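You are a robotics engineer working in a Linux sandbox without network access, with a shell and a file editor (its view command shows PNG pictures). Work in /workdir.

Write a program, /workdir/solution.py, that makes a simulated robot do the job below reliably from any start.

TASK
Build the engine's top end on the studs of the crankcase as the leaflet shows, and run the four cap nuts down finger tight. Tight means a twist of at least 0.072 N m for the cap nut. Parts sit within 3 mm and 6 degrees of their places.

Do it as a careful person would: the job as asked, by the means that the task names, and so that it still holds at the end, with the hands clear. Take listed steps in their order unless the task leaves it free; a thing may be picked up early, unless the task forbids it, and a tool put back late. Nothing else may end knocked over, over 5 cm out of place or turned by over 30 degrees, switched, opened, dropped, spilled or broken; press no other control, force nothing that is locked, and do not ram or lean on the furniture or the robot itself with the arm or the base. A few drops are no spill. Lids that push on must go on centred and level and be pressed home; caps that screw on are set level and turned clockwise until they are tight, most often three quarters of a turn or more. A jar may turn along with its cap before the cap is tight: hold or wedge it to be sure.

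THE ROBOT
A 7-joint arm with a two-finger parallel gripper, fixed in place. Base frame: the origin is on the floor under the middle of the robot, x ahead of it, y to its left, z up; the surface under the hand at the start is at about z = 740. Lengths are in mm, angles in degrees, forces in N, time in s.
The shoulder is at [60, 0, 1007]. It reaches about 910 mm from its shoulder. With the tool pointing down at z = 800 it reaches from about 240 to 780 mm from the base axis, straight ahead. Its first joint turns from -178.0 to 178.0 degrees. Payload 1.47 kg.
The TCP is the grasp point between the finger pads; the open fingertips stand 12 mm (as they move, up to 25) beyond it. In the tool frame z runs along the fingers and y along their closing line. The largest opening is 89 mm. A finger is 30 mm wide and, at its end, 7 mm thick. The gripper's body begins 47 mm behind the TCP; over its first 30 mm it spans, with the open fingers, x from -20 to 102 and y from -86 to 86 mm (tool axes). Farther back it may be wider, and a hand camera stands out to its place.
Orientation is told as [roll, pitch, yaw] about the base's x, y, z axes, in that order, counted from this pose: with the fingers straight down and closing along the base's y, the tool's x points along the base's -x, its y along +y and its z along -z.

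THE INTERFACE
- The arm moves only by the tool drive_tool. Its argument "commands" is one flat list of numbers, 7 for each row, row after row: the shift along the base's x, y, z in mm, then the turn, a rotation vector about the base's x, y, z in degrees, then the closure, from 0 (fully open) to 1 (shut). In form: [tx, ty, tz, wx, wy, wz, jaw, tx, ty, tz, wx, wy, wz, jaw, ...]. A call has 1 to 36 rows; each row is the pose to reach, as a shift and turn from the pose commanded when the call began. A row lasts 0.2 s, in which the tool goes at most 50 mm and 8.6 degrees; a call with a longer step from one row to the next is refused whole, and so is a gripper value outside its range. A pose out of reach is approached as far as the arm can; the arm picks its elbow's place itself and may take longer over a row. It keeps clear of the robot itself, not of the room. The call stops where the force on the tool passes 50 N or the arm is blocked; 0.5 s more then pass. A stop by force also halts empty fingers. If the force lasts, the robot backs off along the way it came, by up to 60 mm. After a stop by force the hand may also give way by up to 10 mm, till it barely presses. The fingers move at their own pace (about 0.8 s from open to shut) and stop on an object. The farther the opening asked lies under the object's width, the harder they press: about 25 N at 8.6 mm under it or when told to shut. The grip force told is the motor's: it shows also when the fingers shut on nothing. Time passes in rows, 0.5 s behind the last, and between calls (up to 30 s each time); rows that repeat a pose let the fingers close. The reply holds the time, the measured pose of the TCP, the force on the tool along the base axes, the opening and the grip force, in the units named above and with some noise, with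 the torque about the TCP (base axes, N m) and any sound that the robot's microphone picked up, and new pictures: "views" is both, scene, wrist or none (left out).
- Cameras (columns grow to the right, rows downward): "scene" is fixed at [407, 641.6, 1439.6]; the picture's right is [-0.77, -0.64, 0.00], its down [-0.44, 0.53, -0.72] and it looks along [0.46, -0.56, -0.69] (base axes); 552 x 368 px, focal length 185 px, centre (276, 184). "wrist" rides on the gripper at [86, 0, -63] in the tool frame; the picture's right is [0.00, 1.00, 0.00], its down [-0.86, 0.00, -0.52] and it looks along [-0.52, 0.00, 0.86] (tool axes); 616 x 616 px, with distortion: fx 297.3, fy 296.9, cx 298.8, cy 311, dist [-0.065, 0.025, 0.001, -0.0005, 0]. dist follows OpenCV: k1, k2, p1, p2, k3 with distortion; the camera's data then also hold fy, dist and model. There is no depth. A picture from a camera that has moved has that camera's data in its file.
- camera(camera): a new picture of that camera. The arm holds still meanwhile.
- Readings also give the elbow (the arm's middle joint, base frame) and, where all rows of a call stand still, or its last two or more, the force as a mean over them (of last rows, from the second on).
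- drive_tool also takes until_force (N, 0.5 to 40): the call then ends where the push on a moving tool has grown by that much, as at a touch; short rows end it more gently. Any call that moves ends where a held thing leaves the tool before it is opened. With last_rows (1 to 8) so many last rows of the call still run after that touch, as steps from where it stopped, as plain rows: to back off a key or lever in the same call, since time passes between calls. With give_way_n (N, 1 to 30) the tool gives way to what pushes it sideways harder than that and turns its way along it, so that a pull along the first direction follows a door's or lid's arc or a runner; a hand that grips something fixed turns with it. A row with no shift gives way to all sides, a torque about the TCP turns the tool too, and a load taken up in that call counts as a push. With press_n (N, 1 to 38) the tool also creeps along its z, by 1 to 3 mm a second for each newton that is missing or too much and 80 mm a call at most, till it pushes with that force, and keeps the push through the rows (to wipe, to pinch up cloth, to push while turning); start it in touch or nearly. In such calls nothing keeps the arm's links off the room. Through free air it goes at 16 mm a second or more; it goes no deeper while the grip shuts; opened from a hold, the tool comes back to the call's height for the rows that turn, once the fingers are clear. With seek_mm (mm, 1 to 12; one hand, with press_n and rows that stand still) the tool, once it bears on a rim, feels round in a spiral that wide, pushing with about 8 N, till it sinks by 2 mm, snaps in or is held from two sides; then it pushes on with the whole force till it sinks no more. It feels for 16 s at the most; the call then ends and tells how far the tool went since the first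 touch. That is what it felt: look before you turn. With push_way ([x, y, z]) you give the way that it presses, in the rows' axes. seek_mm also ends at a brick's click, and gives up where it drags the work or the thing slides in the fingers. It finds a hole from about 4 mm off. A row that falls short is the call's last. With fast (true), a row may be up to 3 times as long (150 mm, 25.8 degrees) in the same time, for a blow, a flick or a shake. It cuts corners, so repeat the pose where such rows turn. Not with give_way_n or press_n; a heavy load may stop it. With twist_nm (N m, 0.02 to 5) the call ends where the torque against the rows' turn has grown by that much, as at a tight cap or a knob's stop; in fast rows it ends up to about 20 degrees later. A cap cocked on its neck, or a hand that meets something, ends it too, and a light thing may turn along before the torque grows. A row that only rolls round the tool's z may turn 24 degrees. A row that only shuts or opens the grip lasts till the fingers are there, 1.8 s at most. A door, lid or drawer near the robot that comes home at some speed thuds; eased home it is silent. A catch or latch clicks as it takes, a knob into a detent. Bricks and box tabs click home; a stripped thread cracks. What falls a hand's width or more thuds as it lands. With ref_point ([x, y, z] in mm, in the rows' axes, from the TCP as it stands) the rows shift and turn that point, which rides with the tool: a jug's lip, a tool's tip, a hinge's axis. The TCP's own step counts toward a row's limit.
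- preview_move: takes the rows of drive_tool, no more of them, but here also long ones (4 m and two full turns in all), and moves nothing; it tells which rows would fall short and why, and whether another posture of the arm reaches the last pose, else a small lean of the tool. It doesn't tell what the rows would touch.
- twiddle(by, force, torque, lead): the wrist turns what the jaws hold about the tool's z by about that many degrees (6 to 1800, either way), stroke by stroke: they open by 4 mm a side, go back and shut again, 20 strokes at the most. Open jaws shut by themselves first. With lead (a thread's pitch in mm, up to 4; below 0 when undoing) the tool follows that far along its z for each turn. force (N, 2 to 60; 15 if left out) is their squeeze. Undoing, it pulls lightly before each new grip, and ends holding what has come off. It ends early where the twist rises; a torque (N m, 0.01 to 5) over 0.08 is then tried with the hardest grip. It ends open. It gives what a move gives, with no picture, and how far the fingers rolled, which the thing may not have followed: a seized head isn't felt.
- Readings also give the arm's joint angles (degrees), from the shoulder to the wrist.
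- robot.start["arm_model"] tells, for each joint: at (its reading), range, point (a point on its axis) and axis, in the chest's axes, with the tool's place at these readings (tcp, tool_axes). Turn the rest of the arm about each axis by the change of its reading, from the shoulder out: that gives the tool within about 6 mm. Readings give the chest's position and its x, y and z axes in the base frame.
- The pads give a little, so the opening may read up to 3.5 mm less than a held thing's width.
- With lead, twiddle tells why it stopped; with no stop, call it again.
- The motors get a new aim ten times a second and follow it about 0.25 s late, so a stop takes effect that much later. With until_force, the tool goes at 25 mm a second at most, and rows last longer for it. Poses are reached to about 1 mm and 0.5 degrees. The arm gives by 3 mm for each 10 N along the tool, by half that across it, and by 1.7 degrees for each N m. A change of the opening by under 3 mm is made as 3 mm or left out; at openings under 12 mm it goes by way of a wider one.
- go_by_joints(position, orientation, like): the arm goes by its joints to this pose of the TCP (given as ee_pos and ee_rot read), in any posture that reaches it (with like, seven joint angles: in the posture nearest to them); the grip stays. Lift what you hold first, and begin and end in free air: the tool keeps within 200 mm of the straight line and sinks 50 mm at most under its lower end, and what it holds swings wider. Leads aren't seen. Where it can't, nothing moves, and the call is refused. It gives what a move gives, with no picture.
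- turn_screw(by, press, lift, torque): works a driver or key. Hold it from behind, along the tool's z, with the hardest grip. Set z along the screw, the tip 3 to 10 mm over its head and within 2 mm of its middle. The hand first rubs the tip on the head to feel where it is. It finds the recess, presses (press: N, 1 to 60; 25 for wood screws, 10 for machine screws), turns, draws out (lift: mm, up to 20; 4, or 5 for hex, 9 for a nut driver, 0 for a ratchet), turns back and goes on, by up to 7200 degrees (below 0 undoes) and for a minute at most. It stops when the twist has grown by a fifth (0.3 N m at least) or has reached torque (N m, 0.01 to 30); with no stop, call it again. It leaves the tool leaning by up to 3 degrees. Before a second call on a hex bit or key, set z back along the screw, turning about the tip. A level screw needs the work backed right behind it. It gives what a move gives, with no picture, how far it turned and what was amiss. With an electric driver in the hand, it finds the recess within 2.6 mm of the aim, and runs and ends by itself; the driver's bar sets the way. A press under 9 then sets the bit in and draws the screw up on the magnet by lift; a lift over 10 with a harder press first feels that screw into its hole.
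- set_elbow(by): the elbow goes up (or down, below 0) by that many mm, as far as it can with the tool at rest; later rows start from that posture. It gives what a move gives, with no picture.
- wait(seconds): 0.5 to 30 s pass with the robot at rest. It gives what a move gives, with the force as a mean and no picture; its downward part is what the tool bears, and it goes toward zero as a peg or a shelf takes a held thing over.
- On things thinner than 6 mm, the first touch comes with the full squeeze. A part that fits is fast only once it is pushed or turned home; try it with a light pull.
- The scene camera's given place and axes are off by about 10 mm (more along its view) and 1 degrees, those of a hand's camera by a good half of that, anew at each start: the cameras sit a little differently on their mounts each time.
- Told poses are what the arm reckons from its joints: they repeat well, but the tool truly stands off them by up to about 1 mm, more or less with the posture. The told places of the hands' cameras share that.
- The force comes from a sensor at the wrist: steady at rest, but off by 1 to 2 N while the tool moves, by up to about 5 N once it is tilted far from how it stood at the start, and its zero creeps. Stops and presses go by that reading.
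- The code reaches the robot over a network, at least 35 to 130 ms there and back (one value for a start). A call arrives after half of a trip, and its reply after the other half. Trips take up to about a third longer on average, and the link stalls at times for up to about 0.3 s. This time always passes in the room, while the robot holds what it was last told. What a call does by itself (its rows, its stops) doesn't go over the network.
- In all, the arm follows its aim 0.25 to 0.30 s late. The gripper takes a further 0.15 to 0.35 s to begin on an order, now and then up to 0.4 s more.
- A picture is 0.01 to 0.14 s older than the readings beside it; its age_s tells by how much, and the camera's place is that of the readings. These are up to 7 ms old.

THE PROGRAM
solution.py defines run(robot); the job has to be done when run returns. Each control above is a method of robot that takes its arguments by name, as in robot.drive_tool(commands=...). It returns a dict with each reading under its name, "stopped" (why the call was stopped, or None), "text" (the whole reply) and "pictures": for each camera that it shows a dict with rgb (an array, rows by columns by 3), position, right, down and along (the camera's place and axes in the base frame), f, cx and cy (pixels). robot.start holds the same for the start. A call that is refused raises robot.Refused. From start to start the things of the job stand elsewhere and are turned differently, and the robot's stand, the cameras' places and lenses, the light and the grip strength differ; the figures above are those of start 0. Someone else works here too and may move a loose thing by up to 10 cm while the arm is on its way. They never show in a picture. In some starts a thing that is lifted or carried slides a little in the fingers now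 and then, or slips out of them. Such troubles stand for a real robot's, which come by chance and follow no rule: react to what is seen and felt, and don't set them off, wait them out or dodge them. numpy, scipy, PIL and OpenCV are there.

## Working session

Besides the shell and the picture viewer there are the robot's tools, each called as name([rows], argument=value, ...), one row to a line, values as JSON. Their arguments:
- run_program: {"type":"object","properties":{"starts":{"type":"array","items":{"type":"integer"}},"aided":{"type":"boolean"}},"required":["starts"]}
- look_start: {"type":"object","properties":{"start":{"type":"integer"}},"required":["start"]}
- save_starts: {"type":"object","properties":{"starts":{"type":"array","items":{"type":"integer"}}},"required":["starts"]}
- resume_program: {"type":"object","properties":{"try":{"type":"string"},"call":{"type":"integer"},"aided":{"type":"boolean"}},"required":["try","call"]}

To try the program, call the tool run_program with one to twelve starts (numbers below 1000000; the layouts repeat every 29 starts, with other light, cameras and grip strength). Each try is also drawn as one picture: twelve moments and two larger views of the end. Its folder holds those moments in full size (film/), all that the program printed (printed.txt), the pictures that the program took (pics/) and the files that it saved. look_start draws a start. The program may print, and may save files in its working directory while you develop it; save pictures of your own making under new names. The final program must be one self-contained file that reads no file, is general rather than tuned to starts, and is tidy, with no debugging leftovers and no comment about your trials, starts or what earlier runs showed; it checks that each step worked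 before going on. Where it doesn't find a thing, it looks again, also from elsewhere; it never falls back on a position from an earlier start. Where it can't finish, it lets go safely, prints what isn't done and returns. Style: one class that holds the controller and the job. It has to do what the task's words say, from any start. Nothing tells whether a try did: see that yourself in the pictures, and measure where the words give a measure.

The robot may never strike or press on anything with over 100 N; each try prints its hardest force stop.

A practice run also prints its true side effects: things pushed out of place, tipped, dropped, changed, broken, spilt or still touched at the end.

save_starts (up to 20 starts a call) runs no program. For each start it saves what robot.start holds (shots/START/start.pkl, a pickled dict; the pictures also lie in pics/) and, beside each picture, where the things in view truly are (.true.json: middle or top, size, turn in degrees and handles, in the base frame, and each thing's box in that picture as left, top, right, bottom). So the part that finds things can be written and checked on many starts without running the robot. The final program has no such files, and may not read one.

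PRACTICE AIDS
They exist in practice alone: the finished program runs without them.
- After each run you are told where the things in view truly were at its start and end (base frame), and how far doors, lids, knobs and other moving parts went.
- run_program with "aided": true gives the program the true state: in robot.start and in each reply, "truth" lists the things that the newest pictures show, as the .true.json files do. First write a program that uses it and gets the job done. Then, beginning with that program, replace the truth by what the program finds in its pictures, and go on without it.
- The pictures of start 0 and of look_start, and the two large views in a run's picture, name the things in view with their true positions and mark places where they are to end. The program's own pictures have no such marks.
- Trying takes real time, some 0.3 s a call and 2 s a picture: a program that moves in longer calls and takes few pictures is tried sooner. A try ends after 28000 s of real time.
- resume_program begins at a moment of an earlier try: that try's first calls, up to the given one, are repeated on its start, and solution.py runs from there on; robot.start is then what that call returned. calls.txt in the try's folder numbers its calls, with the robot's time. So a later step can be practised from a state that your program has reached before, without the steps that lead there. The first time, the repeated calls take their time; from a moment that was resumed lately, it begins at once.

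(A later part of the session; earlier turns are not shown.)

```bash
cd /workdir && cat src/20_motion.py && cat src/57_looking.py && cat dev/restore.py dev/log.py
```

```text
    # ------------------------------------------------------------------ kinematics

    def forward(self, joints):
        """The tool's pose, and each joint's point and axis."""
        rotation, shift, points, axes = np.eye(3), np.zeros(3), [], []
        for point, axis, angle in zip(self.arm.points, self.arm.axes, joints - self.arm.at):
            points.append(rotation @ point + shift)
            axes.append(rotation @ axis)
            rotation = rotation @ spin(axis * angle)
            shift = points[-1] - rotation @ point
        return pose(shift, rotation) @ self.arm.tool, np.array(points), np.array(axes)

    def solve(self, goal, seed=None):
        """Elbow-up joint angles for a tool pose, or None."""
        wrist = carry(goal, (0, 0, -247)) - self.shoulder
        if np.linalg.norm(wrist) > 722:
            return None
        if seed is None:
            azimuth = heading(wrist)
            seed = [azimuth, 10, 0, 100, 0, 80, wrap(azimuth - heading(goal[:3, 1]) - 90)]
        joints = np.array(seed, float)
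        ease = np.array([1, 1, 0.05, 1, 1, 1, 1])
        for _ in range(25):
            tool, points, axes = self.forward(joints)
            error = np.r_[(goal[:3, 3] - tool[:3, 3]) / 300, np.radians(turn_of(goal @ inverse(tool)))]
            if np.abs(error).max() < 1e-3:
                break
            jacobian = np.vstack([np.cross(axes, tool[:3, 3] - points).T / 300, axes.T]) * ease
            step = ease * (jacobian.T @ np.linalg.solve(jacobian @ jacobian.T + 2e-4 * np.eye(6), error))
            joints += np.degrees(step * min(1.0, 0.5 / np.abs(step).max()))
        else:
            return None
        return joints

    def joints_for(self, goal):
        if (joints := self.solve(goal)) is None:
            raise Mishap("a place is out of the arm's reach")
        return joints

    def posture(self, goal, seed=None, spare=1.0):
        """Joint angles for a pose that keep so much of the usual reserve from their limits, or None."""
        joints = self.solve(goal, seed)
        if joints is None or not spare:
            return joints
        low, high = (self.arm.limits + spare * JOINT_RESERVE * (1, -1)).T
        return joints if np.all((low < joints) & (joints < high)) and joints[5] > 12 * spare else None

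    @staticmethod
    def strain(joints):
        """How near the wrist is to turning over, or to the end of its roll, as a cost."""
        return max(12 + 0.6 * max(abs(joints[4]) - 30, 0) - joints[5], 0) / 10 + 15 * (abs(joints[6]) > 157)

    def at_ease(self, tool):
        """Whether the arm is neither folded up nor wrung at a pose."""
        joints = self.posture(tool)
        return joints is not None and np.all(np.abs(joints[[3, 4, 6]]) < (140, 85, 157))

    def barred(self, tool):
        """Whether the arm has lately failed to get to a pose much like this one."""
        return any(np.linalg.norm(tool[:2, 3] - other[:2, 3]) < 60 and gap(tool, other)[1] < 20 for other in self.unreached)

    # ------------------------------------------------------------------ moving

    def read(self, reply):
        rotation = Rotation.from_euler("xyz", reply["ee_rot"], degrees=True).as_matrix()
        self.tool = pose(reply["ee_pos"], rotation @ TOOL_DOWN)
        self.joints = np.array(reply["joint angles"], float)
        self.force = np.array(reply.get("mean force", reply["wrist_force"]), float)
        self.width = reply["gripper_width"]
        self.reply = reply
        return reply

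    def call(self, control, **arguments):
        try:
            return self.read(getattr(self.robot, control)(**arguments))
        except self.robot.Refused as refusal:
            self.aim = self.tool
            raise Mishap(f"a move was refused: {refusal}") from None

    def drive(self, rows, **options):
        return self.call("drive_tool", commands=[float(value) for row in rows for value in (*row, self.jaw)], **options)

    def pause(self, rows=1, **options):
        return self.drive(np.zeros((rows, 6)), **options)

    def swing(self, goal, joints):
        """Goes to a pose by the joints; False if the robot finds no way there."""
        angles = Rotation.from_matrix(goal[:3, :3] @ TOOL_DOWN).as_euler("xyz", degrees=True)
        try:
            self.call("go_by_joints", position=goal[:3, 3].tolist(), orientation=angles.tolist(), like=joints.tolist())
        except Mishap:
            return False
        self.aim = self.tool if self.reply["stopped"] else goal
        self.check_hold()
        return True

    def follow(self, path, **options):
        """Drives through poses, one to a row; False if it stopped or fell short."""
        for start in range(0, len(path), 22):
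            poses = path[start:start + 22]
            rows = [np.r_[goal[:3, 3] - self.aim[:3, 3], turn_of(goal @ inverse(self.aim))] for goal in poses]
            stopped = self.drive(rows, **options)["stopped"]
            arrived = not stopped and np.all(np.less(gap(self.tool, poses[-1]), (6, 3)))
            self.aim = poses[-1] if arrived else self.tool
            self.check_hold()
            if not arrived:
                return False
        return True

    def glide(self, goal, pace=30.0, **options):
        """A straight move of `pace` mm a row at the most."""
        length, angle = gap(self.aim, goal)
        count = int(max(length / pace, angle / min(7.5, pace / 3))) + 1
        return self.follow([blend(self.aim, goal, part / count) for part in range(1, count + 1)], **options)

    def settle(self, goal, pace=30.0):
        """A straight move through free air, corrected for what the arm gives under its load."""
        for _ in range(4):
            if not self.glide(goal, pace):
                return False
            length, angle = gap(self.tool, goal)
            if length < 0.6 and angle < 0.35:
                break
            self.aim = blend(self.aim, self.tool, 1.0 if length > 1.3 else 0.5)
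        return length < 2

    def set_width(self, width):
        self.jaw = float(np.clip(1 - width / FULL_OPEN, 0, 1))
        self.pause()
        self.pause(2)

    def check_hold(self):
        if self.held and (self.width < self.held.least or "left" in (self.reply["stopped"] or "")):
            self.strayed, self.held = self.held.thing.part, None
            self.fallen.add(self.strayed)
            raise Mishap(f"the {self.strayed.name} has left the fingers")

    # ------------------------------------------------------------------ looking about

    def look(self, point, distance=215.0, slant=28.0, side=None, unlike=()):
        """A picture of a point: from about that far, that slant and that side, as reach and room allow."""
        skyline, relief, options = self.skyline(), self.relief(), []
        side, spots = heading(self.aim[:3, 0]) if side is None else side, point + ring(0, 0, 4.5, -4)[::3, :3]
        for turn, tilt, farther in itertools.product(range(-180, 180, 30), range(-30, 51, 10), (0, 45, 100)):
            direction = np.sin(np.radians(tilt)) * bearing(side + turn) + np.cos(np.radians(tilt)) * UP
            cost = abs(abs(tilt) - slant) / 10 + abs(tilt - CAMERA_PITCH) / 40 + farther / 40 + abs(turn) / 100
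            cost += 10 * any(angle_between(direction, view.eye[:3, 3] - point) < 35 for view in unlike)
            eye = point + (distance + farther) * direction
            cost += 7 * (1 - self.in_sight(relief, eye, spots).mean())
            options.append((cost, eye, side + turn, tilt))
        for _, *stand in sorted(options, key=first):
            tool = self.camera_pose(*stand)
            joints = None if self.barred(tool) else self.posture(tool)
            if joints is not None and not self.strain(joints) and self.clears(skyline, tool, joints):
                self.travel(tool)
                return self.snap()
        raise Mishap("there is no place to look from")

    def look_round(self, part, frame, count):
        """Pairs of pictures of a part from different sides; pictures are taken as they are needed."""
        point = np.r_[self.middle(part, frame)[:2], carry(frame, bulk(part))[:, 2].max()]
        views = [self.look(point)]
        for _ in range(count):
            views.append(self.look(point, unlike=views))
            yield from ([view, views[-1]] for view in views[-2:-4:-1])

    def find_stand(self):
        """Looks round for the red plate under the crankcase; its place becomes the middle of the work area."""
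        self.overviews.append(self.snap())
        foot, ahead = self.shoulder * (1, 1, 0), heading(self.tool[:3, 3] - self.shoulder)
        for turns in ((-35, 0, 35), (75, -75), (-115, 115)):
            for turn in turns:
                goal = self.camera_pose(foot + 450 * bearing(ahead + turn) + (self.bench + 490) * UP, ahead + turn + 25, 8)
                if (joints := self.solve(goal)) is not None and self.swing(goal, joints):
                    self.overviews.append(self.snap())
            self.balance_colours(self.overviews)
            score, self.area = self.spot_plate(self.overviews)
            if score > 200:
                self.to_cells = shifted(inverse(self.area), (*AREA, self.bench))
                return
        raise Mishap("the crankcase is not in sight")

    def spot_plate(self, views):
        """The score of the best match for the plate's red border, and the engine's frame on the bench by it."""
        grid = self.lattice(flat(*self.shoulder[:2], self.bench + 8), 800, 800, 4)
        red, count = 0.0, 1e-3
        for view in views:
            shades, seen = self.rectify(view, grid)
            tint = tint_of(shades)
            red, count = red + (seen & (tint[..., 0] > 0.8) & (tint[..., 1] < 0.35)), count + seen
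        red, matches = np.minimum(1, 2 * red / count).astype(np.float32), []
        for yaw in range(0, 180, 3):
            local = np.abs(self.lattice(flat(0, 0, 0, -yaw), 140, 140, 4))
            outside = np.maximum(local[..., 0] - 93, local[..., 1] - 72)
            score = cv2.filter2D(red, -1, np.float32(np.abs(outside + 11) < 11) - (np.abs(outside - 15.5) < 9.5))
            matches.append((score.max(), grid.reshape(-1, 3)[score.argmax()], yaw))
        score, centre, yaw = max(matches, key=first)
        yaw += 180 * (bearing(yaw + 90) @ (centre - self.shoulder) < 0)
        return score, flat(*centre[:2], self.bench, yaw) @ pose((5, 0, 0))

    def scan(self):
        """Pictures of the whole work area, from other places each time."""
        shift, views = 45 * (self.scans > 0) * bearing(137 * self.scans), []
        for index, (x, y) in enumerate([(-255, -130), (-255, 130), (-85, 130), (-85, -130),
                                        (85, -130), (85, 130), (255, 130), (255, -130)]):
            point = carry(self.area, shift + (x, y, 0))
            side = heading(point - self.shoulder) + 70 * (-1) ** (index + self.scans + 1)
            views.append(self.look(point, 385, 8, side))
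        self.scans += 1
        return views

    def look_about(self, point, **options):
        views = []
        for turn in (-135, -45, 45, 135):
            views.append(self.look(point, side=heading(point - self.shoulder) + turn, unlike=views, **options))
        return views

    def scan_engine(self):
        """Pictures of the crankcase and what stands close round it, from four sides."""
        return self.look_about(carry(self.area, (0, 0, DECK + 100)))

    def survey(self):
        """Finds the crankcase, trues the camera, and finds all the parts."""
        self.find_stand()
        beyond = np.arange(-AREA[1], AREA[1] + 1.0)[:, None] + np.zeros(2 * AREA[0] + 1) - 190
        self.ground = np.float32(self.bench + np.clip(beyond / np.tan(np.radians(LEAFLET_LEAN)), 0, LEAFLET_HEIGHT))
        case = Record(part=CRANKCASE, pose=shifted(self.area, DECK * UP))
        self.things = [case]
        views = self.scan()
        self.balance_colours(views)
        close = self.scan_engine()
        self.overviews += views + close
        if self.calibrate(self.overviews) < 200:
            raise Mishap("the pictures have too little in common to true the camera")
        guess = shifted(self.spot_plate(views + close)[1], DECK * UP)
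        case.pose, share = self.fit_part(close, CRANKCASE, guess, (6, 6, 1, 0.1, 0.1, 3), (12, 8, 5, 3, 2))
        if share < 0.4:
            raise Mishap("the crankcase's deck is not made out")
        self.engine = flat(*case.pose[:2, 3], self.bench + DECK, heading(case.pose[:3, 0]))
        self.drums = Record(part=DRUMS, pose=self.engine)
        self.things.append(self.drums)
        self.take_stock(views + close)
        return True

    def take_stock(self, views):
        """Forgets where the loose things were, and finds them in the pictures."""
        self.things = [thing for thing in self.things if self.stays_put(thing)]
        zone = Record(frame=self.area, half=SEARCHED)
        for finder, parts in ((self.detect, (BLOCK, RACK, *CASTINGS)), (self.detect_toppled, CASTINGS),
                              (self.detect, (*GASKETS, CAMSHAFT, NUT, DOWEL))):
            for part in parts:
                if count := (4 if part in (NUT, DOWEL) else 1) - sum(thing.part is part for thing in self.things):
                    self.things += finder(views, part, zone, count)
        self.chart_clutter(self.overviews + views)

    def on_engine(self, thing):
        return thing.pose[2, 3] > self.bench + DECK - 15

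    def stays_put(self, thing):
        """Whether a thing is on the engine for certain; the fitted nuts can feign another one between them."""
        return self.on_engine(thing) and (thing.part is not NUT or self.on_stud(thing.pose[:3, 3]))

    def on_stud(self, point):
        return np.linalg.norm(carry(inverse(self.engine), point)[:2] - STUDS, axis=1).min() < 5

    def locate(self, thing):
        """Measures a thing from close by, and once more if it turns up off the place that was looked at."""
        part = thing.part
        for _ in range(3):
            middle = self.middle(part, thing.pose)
            zone = Record(frame=flat(*middle[:2], self.bench), half=[np.abs(bulk(part)).max() + 25] * 2)
            finds = (self.detect(views, part, zone, anew=thing) for views in self.look_round(part, thing.pose, 2))
            found = None if tilted(thing, ASKEW) else next(filter(None, finds), None)
            if part in CASTINGS and (not found or part in self.fallen and found[0].score < 0.8):
                views = self.look_about(carry(thing.pose, bulk(part)).mean(0), distance=260, slant=42)
                found = self.detect_toppled(views, part, zone, anew=thing) or found
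            if not found:
                break
            thing.pose = found[0].pose
            if np.linalg.norm(self.middle(part, thing.pose) - middle) < 15:
                return
        self.doubtful.append(middle)
        raise Mishap(f"the {part.name} is not where it was seen")

    def confirm(self, thing):
        """A last look from between the fingers, unless the thing was found at this place again after such a look."""
        relief, middle = self.relief([thing]), self.middle(thing.part, thing.pose)
        if tilted(thing, TOPPLED) or any(np.linalg.norm(middle - place) < 4 for place in self.questioned):
            return
        views = [self.snap()]
        if thing.part in CASTINGS or self.showing(views, middle - 5 * UP, relief):
            seen = self.weigh(views, thing.part, thing.pose, relief)
            aside = np.cross(self.middle(thing.part, seen.pose) - middle, unit(middle - views[0].eye[:3, 3]))
            if seen.score < thing.part.least * (1 if thing.part in CASTINGS else 0.5) or np.linalg.norm(aside) > 4.5:
                self.questioned.append(middle)
                raise Mishap(f"the {thing.part.name} may have been moved")

    def examine(self, part, seat):
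        """The pose of a part that is on its seat or has stuck over it; None if the pictures show none."""
        for views in self.look_round(part, seat, 4):
            score, frame = self.find_fitted(views, part, seat)
            if score > part.least:
                return frame
        return None

    def sits(self, thing, seat):
        off = self.middle(thing.part, thing.pose) - self.middle(thing.part, seat)
        errors = np.hypot(*off[:2]), abs(off[2]), angle_between(thing.pose[:3, 2], seat[:3, 2])
        return np.all(np.less(errors, (4, 3.5, 6) if thing.part is CAMSHAFT else (3, 2.3, 4.5)))

def restore(b,name,n):
    D=pickle.load(open('/workdir/runs/%s/meta.pk'%name,'rb')); b.mount,b.told_axes,b.area,b.engine=D['mount'],D['told_axes'],D['area'],D['engine']
    b.arm=TopEndBuilder(Record(start=D['start'])).arm; b.shoulder=b.arm.points[0]
    b.to_cells=shifted(inverse(b.area),(*AREA,740.))
    b.ground,b.bench_top=pickle.load(open('/workdir/runs/%s/ground.pk'%name,'rb')); BY={p.name:p for p in list(TRUE)+[CRANKCASE,DRUMS]}
    m=[m for m in D['meta'] if m['n']<=n][-1]; b.things=[Record(part=BY[k],pose=p,relaid=0) for k,p,_ in m['things']]; b.built=[t for t,(_,_,x) in zip(b.things,m['things']) if x and t.part is not CRANKCASE]
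    if not any(t.part is DRUMS for t in b.things): b.things.append(Record(part=DRUMS,pose=b.engine))
    b.drums=[t for t in b.things if t.part is DRUMS][0]
    pickle.dump((b.ground,b.bench_top),open('ground.pk','wb')); b.jaw=max(0,1-b.width/FULL_OPEN); b.scans=1; b.snap(); b.balance_colours([b.expose(cv2.imread(f)[:,:,::-1]) for f in sorted(__import__('glob').glob('/workdir/runs/%s/pics/*_wrist.png'%name))[4:12]])
def which(robot,runs):
    import glob
    for f in sorted(glob.glob('/workdir/runs/%s_start*/meta.pk'%runs)):
        if np.allclose(pickle.load(open(f,'rb'))['start']['ee_pos'],robot.start['ee_pos'],atol=.5): return f.split('/')[-2]


import pickle, time, traceback, json, os, sys
T0=time.time()
LOG=open("log.txt","w")
_print=print
np.set_printoptions(precision=1,suppress=True,linewidth=200)
def print(*a): _print(*a,file=LOG,flush=True)
class Spy:
    def __init__(s,robot): s.r=robot; s.start=robot.start; s.Refused=robot.Refused; s.n=0; s.calls=open('moves.txt','w')
    def __getattr__(s,name):
        f=getattr(s.r,name)
        def g(**k):
            s.n+=1; r=f(**k); o={a:b for a,b in k.items() if a!='commands'}
            _print(s.n,name,len(k.get('commands',[]))//7,o,'t',r.get('t'),r.get('ee_pos'),r.get('ee_rot'),'F',r.get('mean force',r.get('wrist_force')),'w',r.get('gripper_width'),r.get('gripper_force'),'q',r.get('joint angles'),file=s.calls,flush=True)
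            snd=[(a,b) for a,b in r.items() if 'sound' in a and b]
            if r.get('stopped') or snd or 'seek_mm' in k or name=='twiddle':
                extra={a:b for a,b in r.items() if a not in ('t','ee_pos','ee_rot','wrist_force','ft_torque','gripper_width','gripper_force','joint angles','elbow','text','pictures','truth','stopped','mean force') and not a.startswith('chest')}
                print('      #%d %s z%.1f F%s w%.1f'%(s.n,name[:5],r['ee_pos'][2],r['wrist_force'],r['gripper_width']),str(r.get('stopped'))[:150],extra or '')
                _print(r['text'],file=s.calls,flush=True)
            return r
        return g
TRUE={BASE_GASKET:('base gasket',12.4),FIRE_GASKET:('fire ring gasket',12.4),COVER_GASKET:('cover gasket',12.4),BARREL:('new cylinder barrel',7.9),HEAD:('new cylinder head',7.9),COVER:('finned cam cover',12.4),DOWEL:('hollow dowel',0),NUT:('cap nut',0),CAMSHAFT:('new camshaft',0),BLOCK:('dowel block',0),RACK:('gasket rest',0)}
class Dev(TopEndBuilder):
    tag=''
    def __init__(s,robot):
        s.meta=[]; s.truth=[]
        super().__init__(Spy(robot))
    def say(s,*a): print('%4.0f'%s.reply['t'],*a)
    def snap(s):
        v=super().snap(); s.truth=s.reply.get('truth') or []; v.n=s.robot.n
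        s.meta.append(dict(n=s.robot.n,tag=s.tag,told=v.told,tool=v.tool,width=v.width,lens=v.lens,dist=v.dist,truth=s.truth,joints=s.joints,
             held=s.held and (s.held.thing.part.name,s.held.grip),things=[(t.part.name,t.pose,t in s.built) for t in s.things],info=getattr(s,'info',None)))
        s.dump(); return v
    def dump(s):
        pickle.dump(dict(meta=s.meta,mount=s.mount,told_axes=s.told_axes,area=s.area,engine=s.engine,start={k:v for k,v in s.robot.start.items() if k!='pictures'}),open('meta.pk','wb'))
    def err(s,part,F):
        if part not in TRUE: return ''
        name,off=TRUE[part]; c=s.middle(part,F) if part.profile is not None else carry(F,(-off,0,-part.height/2))
        T=[t for t in s.truth if t['name']==name]
        if not T: return ''
        t=min(T,key=lambda t:np.linalg.norm(c-t['centre']))
        return 'true-est %s tilt %s/%.0f'%(s.engine[:3,:3].T@(t['centre']-c),t.get('tilt'),angle_between(F[:3,2],UP))+(' yaw %.1f'%wrap(t['yaw']-heading(F[:3,0] if part.profile is None else F[:3,2])) if part not in(DOWEL,NUT) else '')
    def where(s,t): return '%s %s r%.0f'%(t.part.name,np.round(carry(inverse(s.area),t.pose[:3,3])).astype(int).tolist(),np.linalg.norm((t.pose[:3,3]-s.shoulder)[:2]))
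    def survey(s):
        s.tag='survey'; super().survey(); s.say('engine',s.engine[:3,3],round(heading(s.engine[:3,0]),2)); return True
    def calibrate(s,V):
        n=super().calibrate(V); s.say('cal',n); return n
    def take_stock(s,V):
        super().take_stock(V); s.say('stock',' '.join('%s%.2f'%(t.part.name[0]+t.part.name[-1],t.score) for t in s.things if t not in s.built and hasattr(t,'score')))
        pickle.dump((s.ground,s.bench_top),open('ground.pk','wb'))
    def scan(s):
        s.tag='scan'; return super().scan()
    def detect_toppled(s,V,p,z,count=1,anew=None):
        s.fits=[]; f=super().detect_toppled(V,p,z,count,anew)
        if f: s.say('  TOPPLED',p.name,'%.3f'%f[0].score,f[0].pose[2,:3].round(2),s.err(p,f[0].pose))
        return f
    def locate(s,t):
        s.tag='locate'; s.info=(t.part.name,t.pose); old=t.pose; super().locate(t); s.say('  locate',s.where(t),'moved %.1f'%gap(old,t.pose)[0],s.err(t.part,t.pose))
    def take(s,t,g):
        s.tag='confirm'; s.info=(t.part.name,t.pose)
        s.say('  take',t.part.name,'lean %.0f roll %.0f open %.0f cost %.1f'%(-np.degrees(np.arcsin(g.tool[2,0])),np.degrees(np.arcsin(g.tool[2,1])),g.opening,g.cost),'seat' if g.seats else 'PARK','TUCKED' if abs(g.start[2,3]-g.tool[2,3]-25)>.01 else '')
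        super().take(t,g); s.say('  held w%.1f'%s.width)
    def weigh(s,V,p,g,r):
        t=super().weigh(V,p,g,r)
        if s.tag=='confirm': s.say('  confirm %.2f'%t.score,s.middle(p,t.pose)-s.middle(p,g),s.err(p,g))
        return t
    def find_fitted(s,V,p,seat):
        sc,F=super().find_fitted(V,p,seat); s.say('  fitted %.2f'%sc,s.engine[:3,:3].T@(s.middle(p,F)-s.middle(p,seat)),'tilt %.1f'%angle_between(F[:3,2],seat[:3,2])); return sc,F
    def dragging(s,t):
        T,d=super().dragging(t); s.say('  DRAG',s.where(t),d,T[2,:2]); return T,d
    def shut_in(s,t):
        r=super().shut_in(t)
        if r: s.say('shut in',s.where(t))
        return r
    def swing(s,g,q):
        r=super().swing(g,q)
        if not r: s.say('  swing refused')
        return r
    def inspect(s):
        s.tag='inspect'; g=s.held.grip; p=s.held.thing.part
        if p.profile is not None and s.width<40: s.snap()
        super().inspect(); h=s.held.grip
        s.say('  inspect',h[:3,3]-g[:3,3],turn_of(h@inverse(g)),s.err(p,s.tool@h))
    def lower(s,e,h):
        super().lower(e,h); s.say('  lowered to %+.1f'%(s.tool[2,3]-h),s.force)
    def put_down(s):
        t=s.held.thing; super().put_down(); s.say('  parked',s.where(t))
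    def examine(s,p,seat):
        s.tag='sits'; s.info=(p.name,seat); r=super().examine(p,seat); s.say('  examined',None if r is None else s.sits(Record(part=p,pose=r),seat),s.err(p,seat)); return r
    def rub(s,rows,press,*a,**k):
        p=carry(inverse(s.engine),s.tool[:3,3]); super().rub(rows,press,*a,**k); s.say('  rubbed',p,'->',carry(inverse(s.engine),s.tool[:3,3]),s.force)
    def roll_out(s,t,T,pinch,stroke):
        s.say('  ROLL',carry(inverse(s.engine),t.pose[:3,3]),carry(inverse(s.engine),T[:3,3]),np.linalg.norm(stroke).round(1)); super().roll_out(t,T,pinch,stroke)
    def shake_down(s,t,seat):
        s.say('  SHAKE'); super().shake_down(t,seat)
    def pressing(s,t,seat):
        T=super().pressing(t,seat); s.say('  pressing z %.1f lean %.0f'%(T[2,3],-np.degrees(np.arcsin(T[2,0])))); return T
    def run_down(s,h):
        super().run_down(h); s.say('  tight at %+.1f'%(s.tool[2,3]-h))
    def recheck_nuts(s):
        s.say('== recheck #%d'%s.robot.n); super().recheck_nuts()
    def install(s,p,seat):
        s.say('==',p.name,'#%d'%s.robot.n,'real %.0f'%(time.time()-T0)); super().install(p,seat)
def run(robot):
    t0=time.time(); cv2.setNumThreads(1)
    try: Dev(robot).work()
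    except Exception: print(traceback.format_exc())
    print('real',round(time.time()-t0),'cpu',round(time.process_time()),'MB',__import__('resource').getrusage(0).ru_maxrss//1024)
```

```bash
cd /workdir && cat src/00_head.py src/10_init.py; cat src/55_travel.py
```

```text
"""Builds an engine's top end on the studs of its crankcase.

Lengths are in mm and angles in degrees. A pose is a 4 x 4 matrix. A part's frame
has its origin on the cylinder's axis in its top face, x away from the chain
tunnel and z up; the engine's frame is the same, on the crankcase's deck.
"""
import contextlib
import functools
import heapq
import itertools
import re

import cv2
import numpy as np
from scipy import fft, ndimage
from scipy.optimize import least_squares
from scipy.spatial.transform import Rotation

UP = np.array([0.0, 0.0, 1.0])
TOOL_DOWN = np.diag([-1.0, 1.0, -1.0])
ON_ITS_SIDE = np.array([[0.0, 0.0, 1.0], [0.0, 1.0, 0.0], [-1.0, 0.0, 0.0]])
FULL_OPEN = 88.8
CAMERA_PITCH = 31.2
SHADE_STEPS = np.float32(4000)
BENCH_SHADE = np.sqrt(np.float32([88, 100, 80]))


class Mishap(Exception):
    """A step didn't go as planned; it may be tried again."""


SETBACKS = (Mishap, ValueError, cv2.error)


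class Record:
    """A bundle of named values that equals only itself."""

    def __init__(self, **values):
        self.__dict__.update(values)


def unit(v):
    v = np.asarray(v, float)
    return v / np.maximum(np.linalg.norm(v, axis=-1, keepdims=True), 1e-9)


def spin(vector):
    """Rotation matrix of a rotation vector."""
    return cv2.Rodrigues(np.radians(np.asarray(vector, float)))[0]


def turn_of(matrix):
    """Rotation vector of a rotation matrix."""
    return Rotation.from_matrix(matrix[:3, :3]).as_rotvec(degrees=True)


def pose(position=(0, 0, 0), rotation=None):
    result = np.eye(4)
    result[:3, 3] = position
    if rotation is not None:
        result[:3, :3] = rotation
    return result


def flat(x, y, z, yaw=0.0):
    return pose((x, y, z), spin((0, 0, yaw)))


def inverse(frame):
    return pose(-frame[:3, :3].T @ frame[:3, 3], frame[:3, :3].T)


def carry(frame, points):
    return np.asarray(points, float) @ frame[:3, :3].T + frame[:3, 3]


def shifted(frame, shift):
    return pose(frame[:3, 3] + shift, frame[:3, :3])


def gap(a, b):
    """Distance and angle between two poses."""
    return np.linalg.norm(b[:3, 3] - a[:3, 3]), np.linalg.norm(turn_of(b @ inverse(a)))


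def blend(a, b, part):
    return pose(a[:3, 3] + part * (b[:3, 3] - a[:3, 3]), spin(part * turn_of(b @ inverse(a))) @ a[:3, :3])


def heading(vector):
    return np.degrees(np.arctan2(vector[1], vector[0]))


def bearing(angle):
    return np.array([np.cos(np.radians(angle)), np.sin(np.radians(angle)), 0.0])


def wrap(angle):
    return (angle + 180.0) % 360.0 - 180.0


def angle_between(a, b):
    return np.degrees(np.arccos(np.clip(unit(a) @ unit(b), -1, 1)))


def attitude(side, lean=0.0, roll=0.0):
    """Tool axes with the camera toward the heading `side` and the hand leaning that way."""
    return spin((0, 0, side + 180)) @ spin((0, -lean, 0)) @ spin((roll, 0, 0)) @ TOOL_DOWN


def tip_reach(width):
    """How far the fingertips stand beyond the TCP; they move on an arc."""
    swing = 35.5 - (FULL_OPEN - width) / 2
    return np.sqrt(55.0 ** 2 - swing ** 2) - 30.0


def first(entry):
    return entry[0]


def climb(rate, values, moves, steps):
    """Raises rate(values) by trying each move at each step size; returns the rate and the values."""
    best = rate(values)
    for step in steps:
        for move in itertools.chain(*zip(moves, -moves)):
            while (score := rate(values + step * move)) > best:
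                values, best = values + step * move, score
    return best, values


def disc(radius):
    x, y = np.mgrid[-int(radius):int(radius) + 1, -int(radius):int(radius) + 1]
    return (np.hypot(x, y) <= radius + 0.25).astype(np.uint8)


def peaks(score, radius, least):
    """Indices of the local maxima above a level, the highest first."""
    score = score.astype(np.float32)
    tops = np.argwhere((score > least) & (score >= cv2.dilate(score, disc(radius))))
    return [tuple(top) for top in tops[np.argsort(-score[tuple(tops.T)])]]


def light_of(shades):
    """Logarithm of the brightness. Shades are the square roots of red, green and blue."""
    return 2 * np.log(shades.mean(-1))


def tint_of(shades):
    """Logarithms of red over green and of green over blue."""
    return -2 * np.diff(np.log(shades), axis=-1)


def brass_of(shades):
    red, yellow = np.moveaxis(tint_of(shades), -1, 0)
    return np.clip((yellow - np.maximum(np.abs(red), 0.2) - 0.15) / 0.2, 0, 1)


def steel_of(shades):
    red, yellow = np.moveaxis(tint_of(shades), -1, 0)
    grey = 0.18 - np.maximum(np.abs(red - 0.05) - 0.02, np.abs(yellow - 0.04))
    return np.clip(np.minimum(red - 0.5 * yellow + 0.14, grey) / 0.08, 0, 1)


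def casting_of(shades):
    """Grey or black, even in the glow of the wood; neither green nor brightly warm."""
    red, yellow = np.moveaxis(tint_of(shades), -1, 0)
    return np.clip(np.minimum(red - 0.5 * yellow + 0.15, 0.26 - red * shades.mean(-1) / 10) / 0.08, 0, 1)


def circling(radius):
    """Rows that go round three times in a circle that grows and shrinks again, and rock about the vertical."""
    phase = np.linspace(0, 6 * np.pi, 34)
    rows = np.zeros((len(phase), 6))
    rows[:, [0, 1, 5]] = np.sin(np.outer(phase, (1, 1, 1.4)) + (0, np.pi / 2, 0))
    return radius * np.abs(np.sin(phase / 6))[:, None] ** 0.5 * rows


def lying(frame):
    return abs(frame[2, 2]) < 0.7


def corners(low, high):
    return np.array(list(itertools.product(*zip(low, high))), float)


def hand_pieces(width):
    """The hand as hexahedra in the tool frame: four corners at each of two levels."""
    def prism(x0, y0, z0, x1, y1, z1):
        return np.array([[x, y, z] for xs, ys, z in ((x0, y0, z0), (x1, y1, z1))
                         for x in xs for y in ys], float)

    tip, half = tip_reach(width), width / 2
    finger = [prism((-15, 15), (half, half + 7), tip, (-15, 15), (half, half + 7), tip - 15),
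              prism((-16, 16), (half, half + 10), tip - 15, (-16, 16), (half, half + 11), tip - 38),
              prism((-16, 16), (half + 2, half + 20), tip - 38, (-16, 16), (half + 2, half + 30), tip - 55),
              prism((-8, 8), (half + 5, half + 36), tip - 55, (-8, 8), (25, half + 42), tip - 80)]
    body = [prism((-20, 29), (-49, 49), -47, (-38, 38), (-45, 45), -150),
            prism((-58, -20), (-17, 17), -77, (-58, -20), (-17, 17), -116),
            prism((80, 100), (-20, 20), -52, (72, 110), (-20, 20), -75),
            prism((60, 110), (-20, 20), -75, (30, 90), (-20, 20), -115)]
    return finger + [piece * (1, -1, 1) for piece in finger] + body


@functools.cache
def hand_points(width, fineness=1):
    """Points on the fingers and on the rest of the hand, close enough that no stud fits between them."""
    def skin(piece, spacing):
        piece = piece.reshape(2, 2, 2, 3)
        counts = [int(np.linalg.norm(np.diff(piece, axis=axis), axis=-1).max() / spacing) + 2 for axis in range(3)]
        a, b, c = (np.linspace((1, 0), (0, 1), count) for count in counts)
        outer = np.pad(np.zeros(np.subtract(counts, 2), bool), 1, constant_values=True)
        return np.einsum("ai,bj,ck,ijkn->abcn", a, b, c, piece)[outer]

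    pieces = hand_pieces(width)
    return [np.asfortranarray(np.vstack([skin(piece, spacing / fineness) for piece in group]), np.float32)
            for group, spacing in ((pieces[:8], 4.5), (pieces[8:], 7))]



class TopEndBuilder:
    """The controller and the job."""

    def __init__(self, robot):
        self.robot = robot
        start = robot.start
        self.read(start)
        self.jaw = 0.0
        self.aim = self.tool
        model = start["arm_model"]
        chest = np.array(start["chest position"])
        self.arm = Record(at=np.array(model["at"]), limits=np.array(model["range"]),
                          points=np.array(model["point"]) + chest, axes=unit(model["axis"]),
                          tool=self.tool.copy())
        self.shoulder = self.arm.points[0]
        self.mount = self.told_axes = None
        self.balance = np.ones(3, np.float32)
        self.bench = 740.0
        self.area = self.to_cells = self.engine = self.drums = self.ground = None
        self.bench_top = np.zeros(2 * AREA[::-1] + 1, np.uint8)
        self.overviews = []
        self.things = []
        self.built = []
        self.held = self.strayed = None
        self.fallen = set()
        self.failed = []
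        self.unreached = []
        self.doubtful = []
        self.questioned = []
        self.scans = 0

    # ------------------------------------------------------------------ getting about

    def ascent(self, tool, joints, height, spare=0.7):
        """Steps from a pose up toward a height over the bench, drawn sideways only as far as the reach demands."""
        way = [Record(tool=tool, joints=joints, drawn=False)]
        outward = unit((tool[:3, 3] - self.shoulder) * (1, 1, 0))
        while (last := way[-1]).tool[2, 3] < self.bench + height:
            for pull in (0, -6, -12, 8, -20, -30, 20):
                tool = shifted(last.tool, 25 * UP + pull * outward)
                if (joints := self.posture(tool, last.joints, spare)) is not None:
                    way.append(Record(tool=tool, joints=joints, drawn=last.drawn or pull != 0))
                    break
            else:
                break
        return way

    def crossing(self, start, end):
        """Steps from one posture to another, with all joints turning evenly."""
        errors = [step.tool @ inverse(self.forward(step.joints)[0]) for step in (start, end)]

        def step_at(part):
            joints = start.joints + part * (end.joints - start.joints)
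            return Record(tool=blend(*errors, part) @ self.forward(joints)[0], joints=joints)

        probes = [step_at(part).tool for part in np.linspace(0, 1, 9)]
        count = int(8 * np.max([np.divide(gap(a, b), (30, 7)) for a, b in zip(probes, probes[1:])])) + 1
        return [step_at(part) for part in np.linspace(0, 1, count + 1)]

    def skyline(self):
        """The chart to travel by: a part may have been put anywhere since it was last seen."""
        return [np.maximum(layer, self.bench + TALLEST) for layer in self.chart()]

    def clears(self, skyline, tool, joints, least=15):
        load = carry(self.held.grip, bulk(self.held.thing.part)) if self.held else None
        return self.leeway(skyline, tool, self.width, 3, joints, load) >= least

    def route(self, goal):
        """The legs of the lowest clear way to a pose: up, across and down."""
        skyline = self.skyline()
        ways = [self.ascent(self.aim, self.joints, CEILING, 0), self.ascent(goal, self.joints_for(goal), CEILING)]
        for height in np.arange(max(self.aim[2, 3], goal[2, 3]), max(way[-1].tool[2, 3] for way in ways) + 25, 25):
            up, down = (way[:1 + sum(step.tool[2, 3] < height - 1 for step in way)] for way in ways)
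            across = self.crossing(up[-1], down[-1])
            if all(self.clears(skyline, step.tool, step.joints) for step in across):
                return up, across, down[::-1]
        raise Mishap("there is no clear way for the arm")

    def travel(self, goal):
        for attempt in range(3):
            if attempt == 2 or self.joints[5] < 0:
                self.untangle()
            up, across, down = self.route(goal)
            if all(self.follow([step.tool for step in leg[1:]]) for leg in (up, across)):
                self.raise_elbow(down[0].joints)
                if self.joints[5] > 0 and self.follow([step.tool for step in down[1:]]):
                    return
            if self.reply["stopped"]:
                break
        self.unreached.append(goal)
        raise Mishap(f"the arm did not get where it was sent: {self.reply['stopped'] or 'it fell short'}")

    def untangle(self):
        """Goes high up and takes the arm's usual posture."""
        if abs(self.joints[6]) > 170:
            self.glide(self.aim @ flat(0, 0, 0, -15 * np.sign(self.joints[6])), 15)
        self.follow([step.tool for step in self.ascent(self.aim, self.joints, CEILING, 0)[1:]])
        side = np.clip(heading(self.aim[:3, 3] - self.shoulder), -100, 100)
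        goal = pose(self.shoulder * (1, 1, 0) + 450 * bearing(side) + (self.bench + CEILING) * UP, attitude(side))
        if self.clears(self.skyline(), shifted(self.aim, -50 * UP), self.joints):
            self.swing(goal, self.joints_for(goal))

    def raise_elbow(self, joints):
        """Brings the arm back to the planned posture, if its elbow has strayed on the way."""
        stray = self.forward(joints)[1][3] - self.forward(self.joints)[1][3]
        if np.linalg.norm(stray) < 30:
            return
        skyline = self.skyline()
        way = self.crossing(Record(tool=self.aim, joints=self.joints), Record(tool=self.aim, joints=joints))
        free = all(self.clears(skyline, step.tool, step.joints, 0)
                   and np.linalg.norm((step.tool[:3, 3] - self.shoulder)[:2]) > 290 for step in way)
        if not (free and self.swing(self.aim, joints)) and stray[2] > 10:
            with contextlib.suppress(Mishap):
                self.call("set_elbow", by=float(stray[2]))

    def rise(self):
        """Goes up till the hand and its load are clear of everything."""
        fingers = carry(self.aim, hand_points(round(self.width))[0])
        if min(self.drum_gap(fingers + lift * UP) for lift in (10, 20, 30)) < 2:
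            self.glide(self.aim @ pose(-SLANT_IN * UP), 5, until_force=20)
        skyline, path = self.skyline(), []
        for step in self.ascent(self.aim, self.joints, CEILING, 0):
            path.append(step.tool)
            if self.clears(skyline, step.tool, step.joints):
                break
        return len(path) < 2 or self.glide(path[1], 8) and self.follow(path[2:])

    def approach(self, goal):
        """Travels to the first clear place over a pose; returns the steps down from there."""
        skyline, path = self.skyline(), []
        for step in self.ascent(goal, self.joints_for(goal), CEILING):
            path.append(step.tool)
            if len(path) > 1 and self.clears(skyline, step.tool, step.joints):
                break
        self.travel(path[-1])
        return path[-2::-1]

    def lower_by_steps(self, path):
        """Goes down, feeling for anything in the way."""
        if not self.follow(path, until_force=7):
            raise Mishap("something is in the hand's way down")
        self.settle(self.aim)

    def close_in(self, goal):
        """The last, slow step down; returns how far the tool stayed off."""
        if self.glide(goal, 5, until_force=6):
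            self.settle(goal)
        return gap(self.tool, goal)[0]
```

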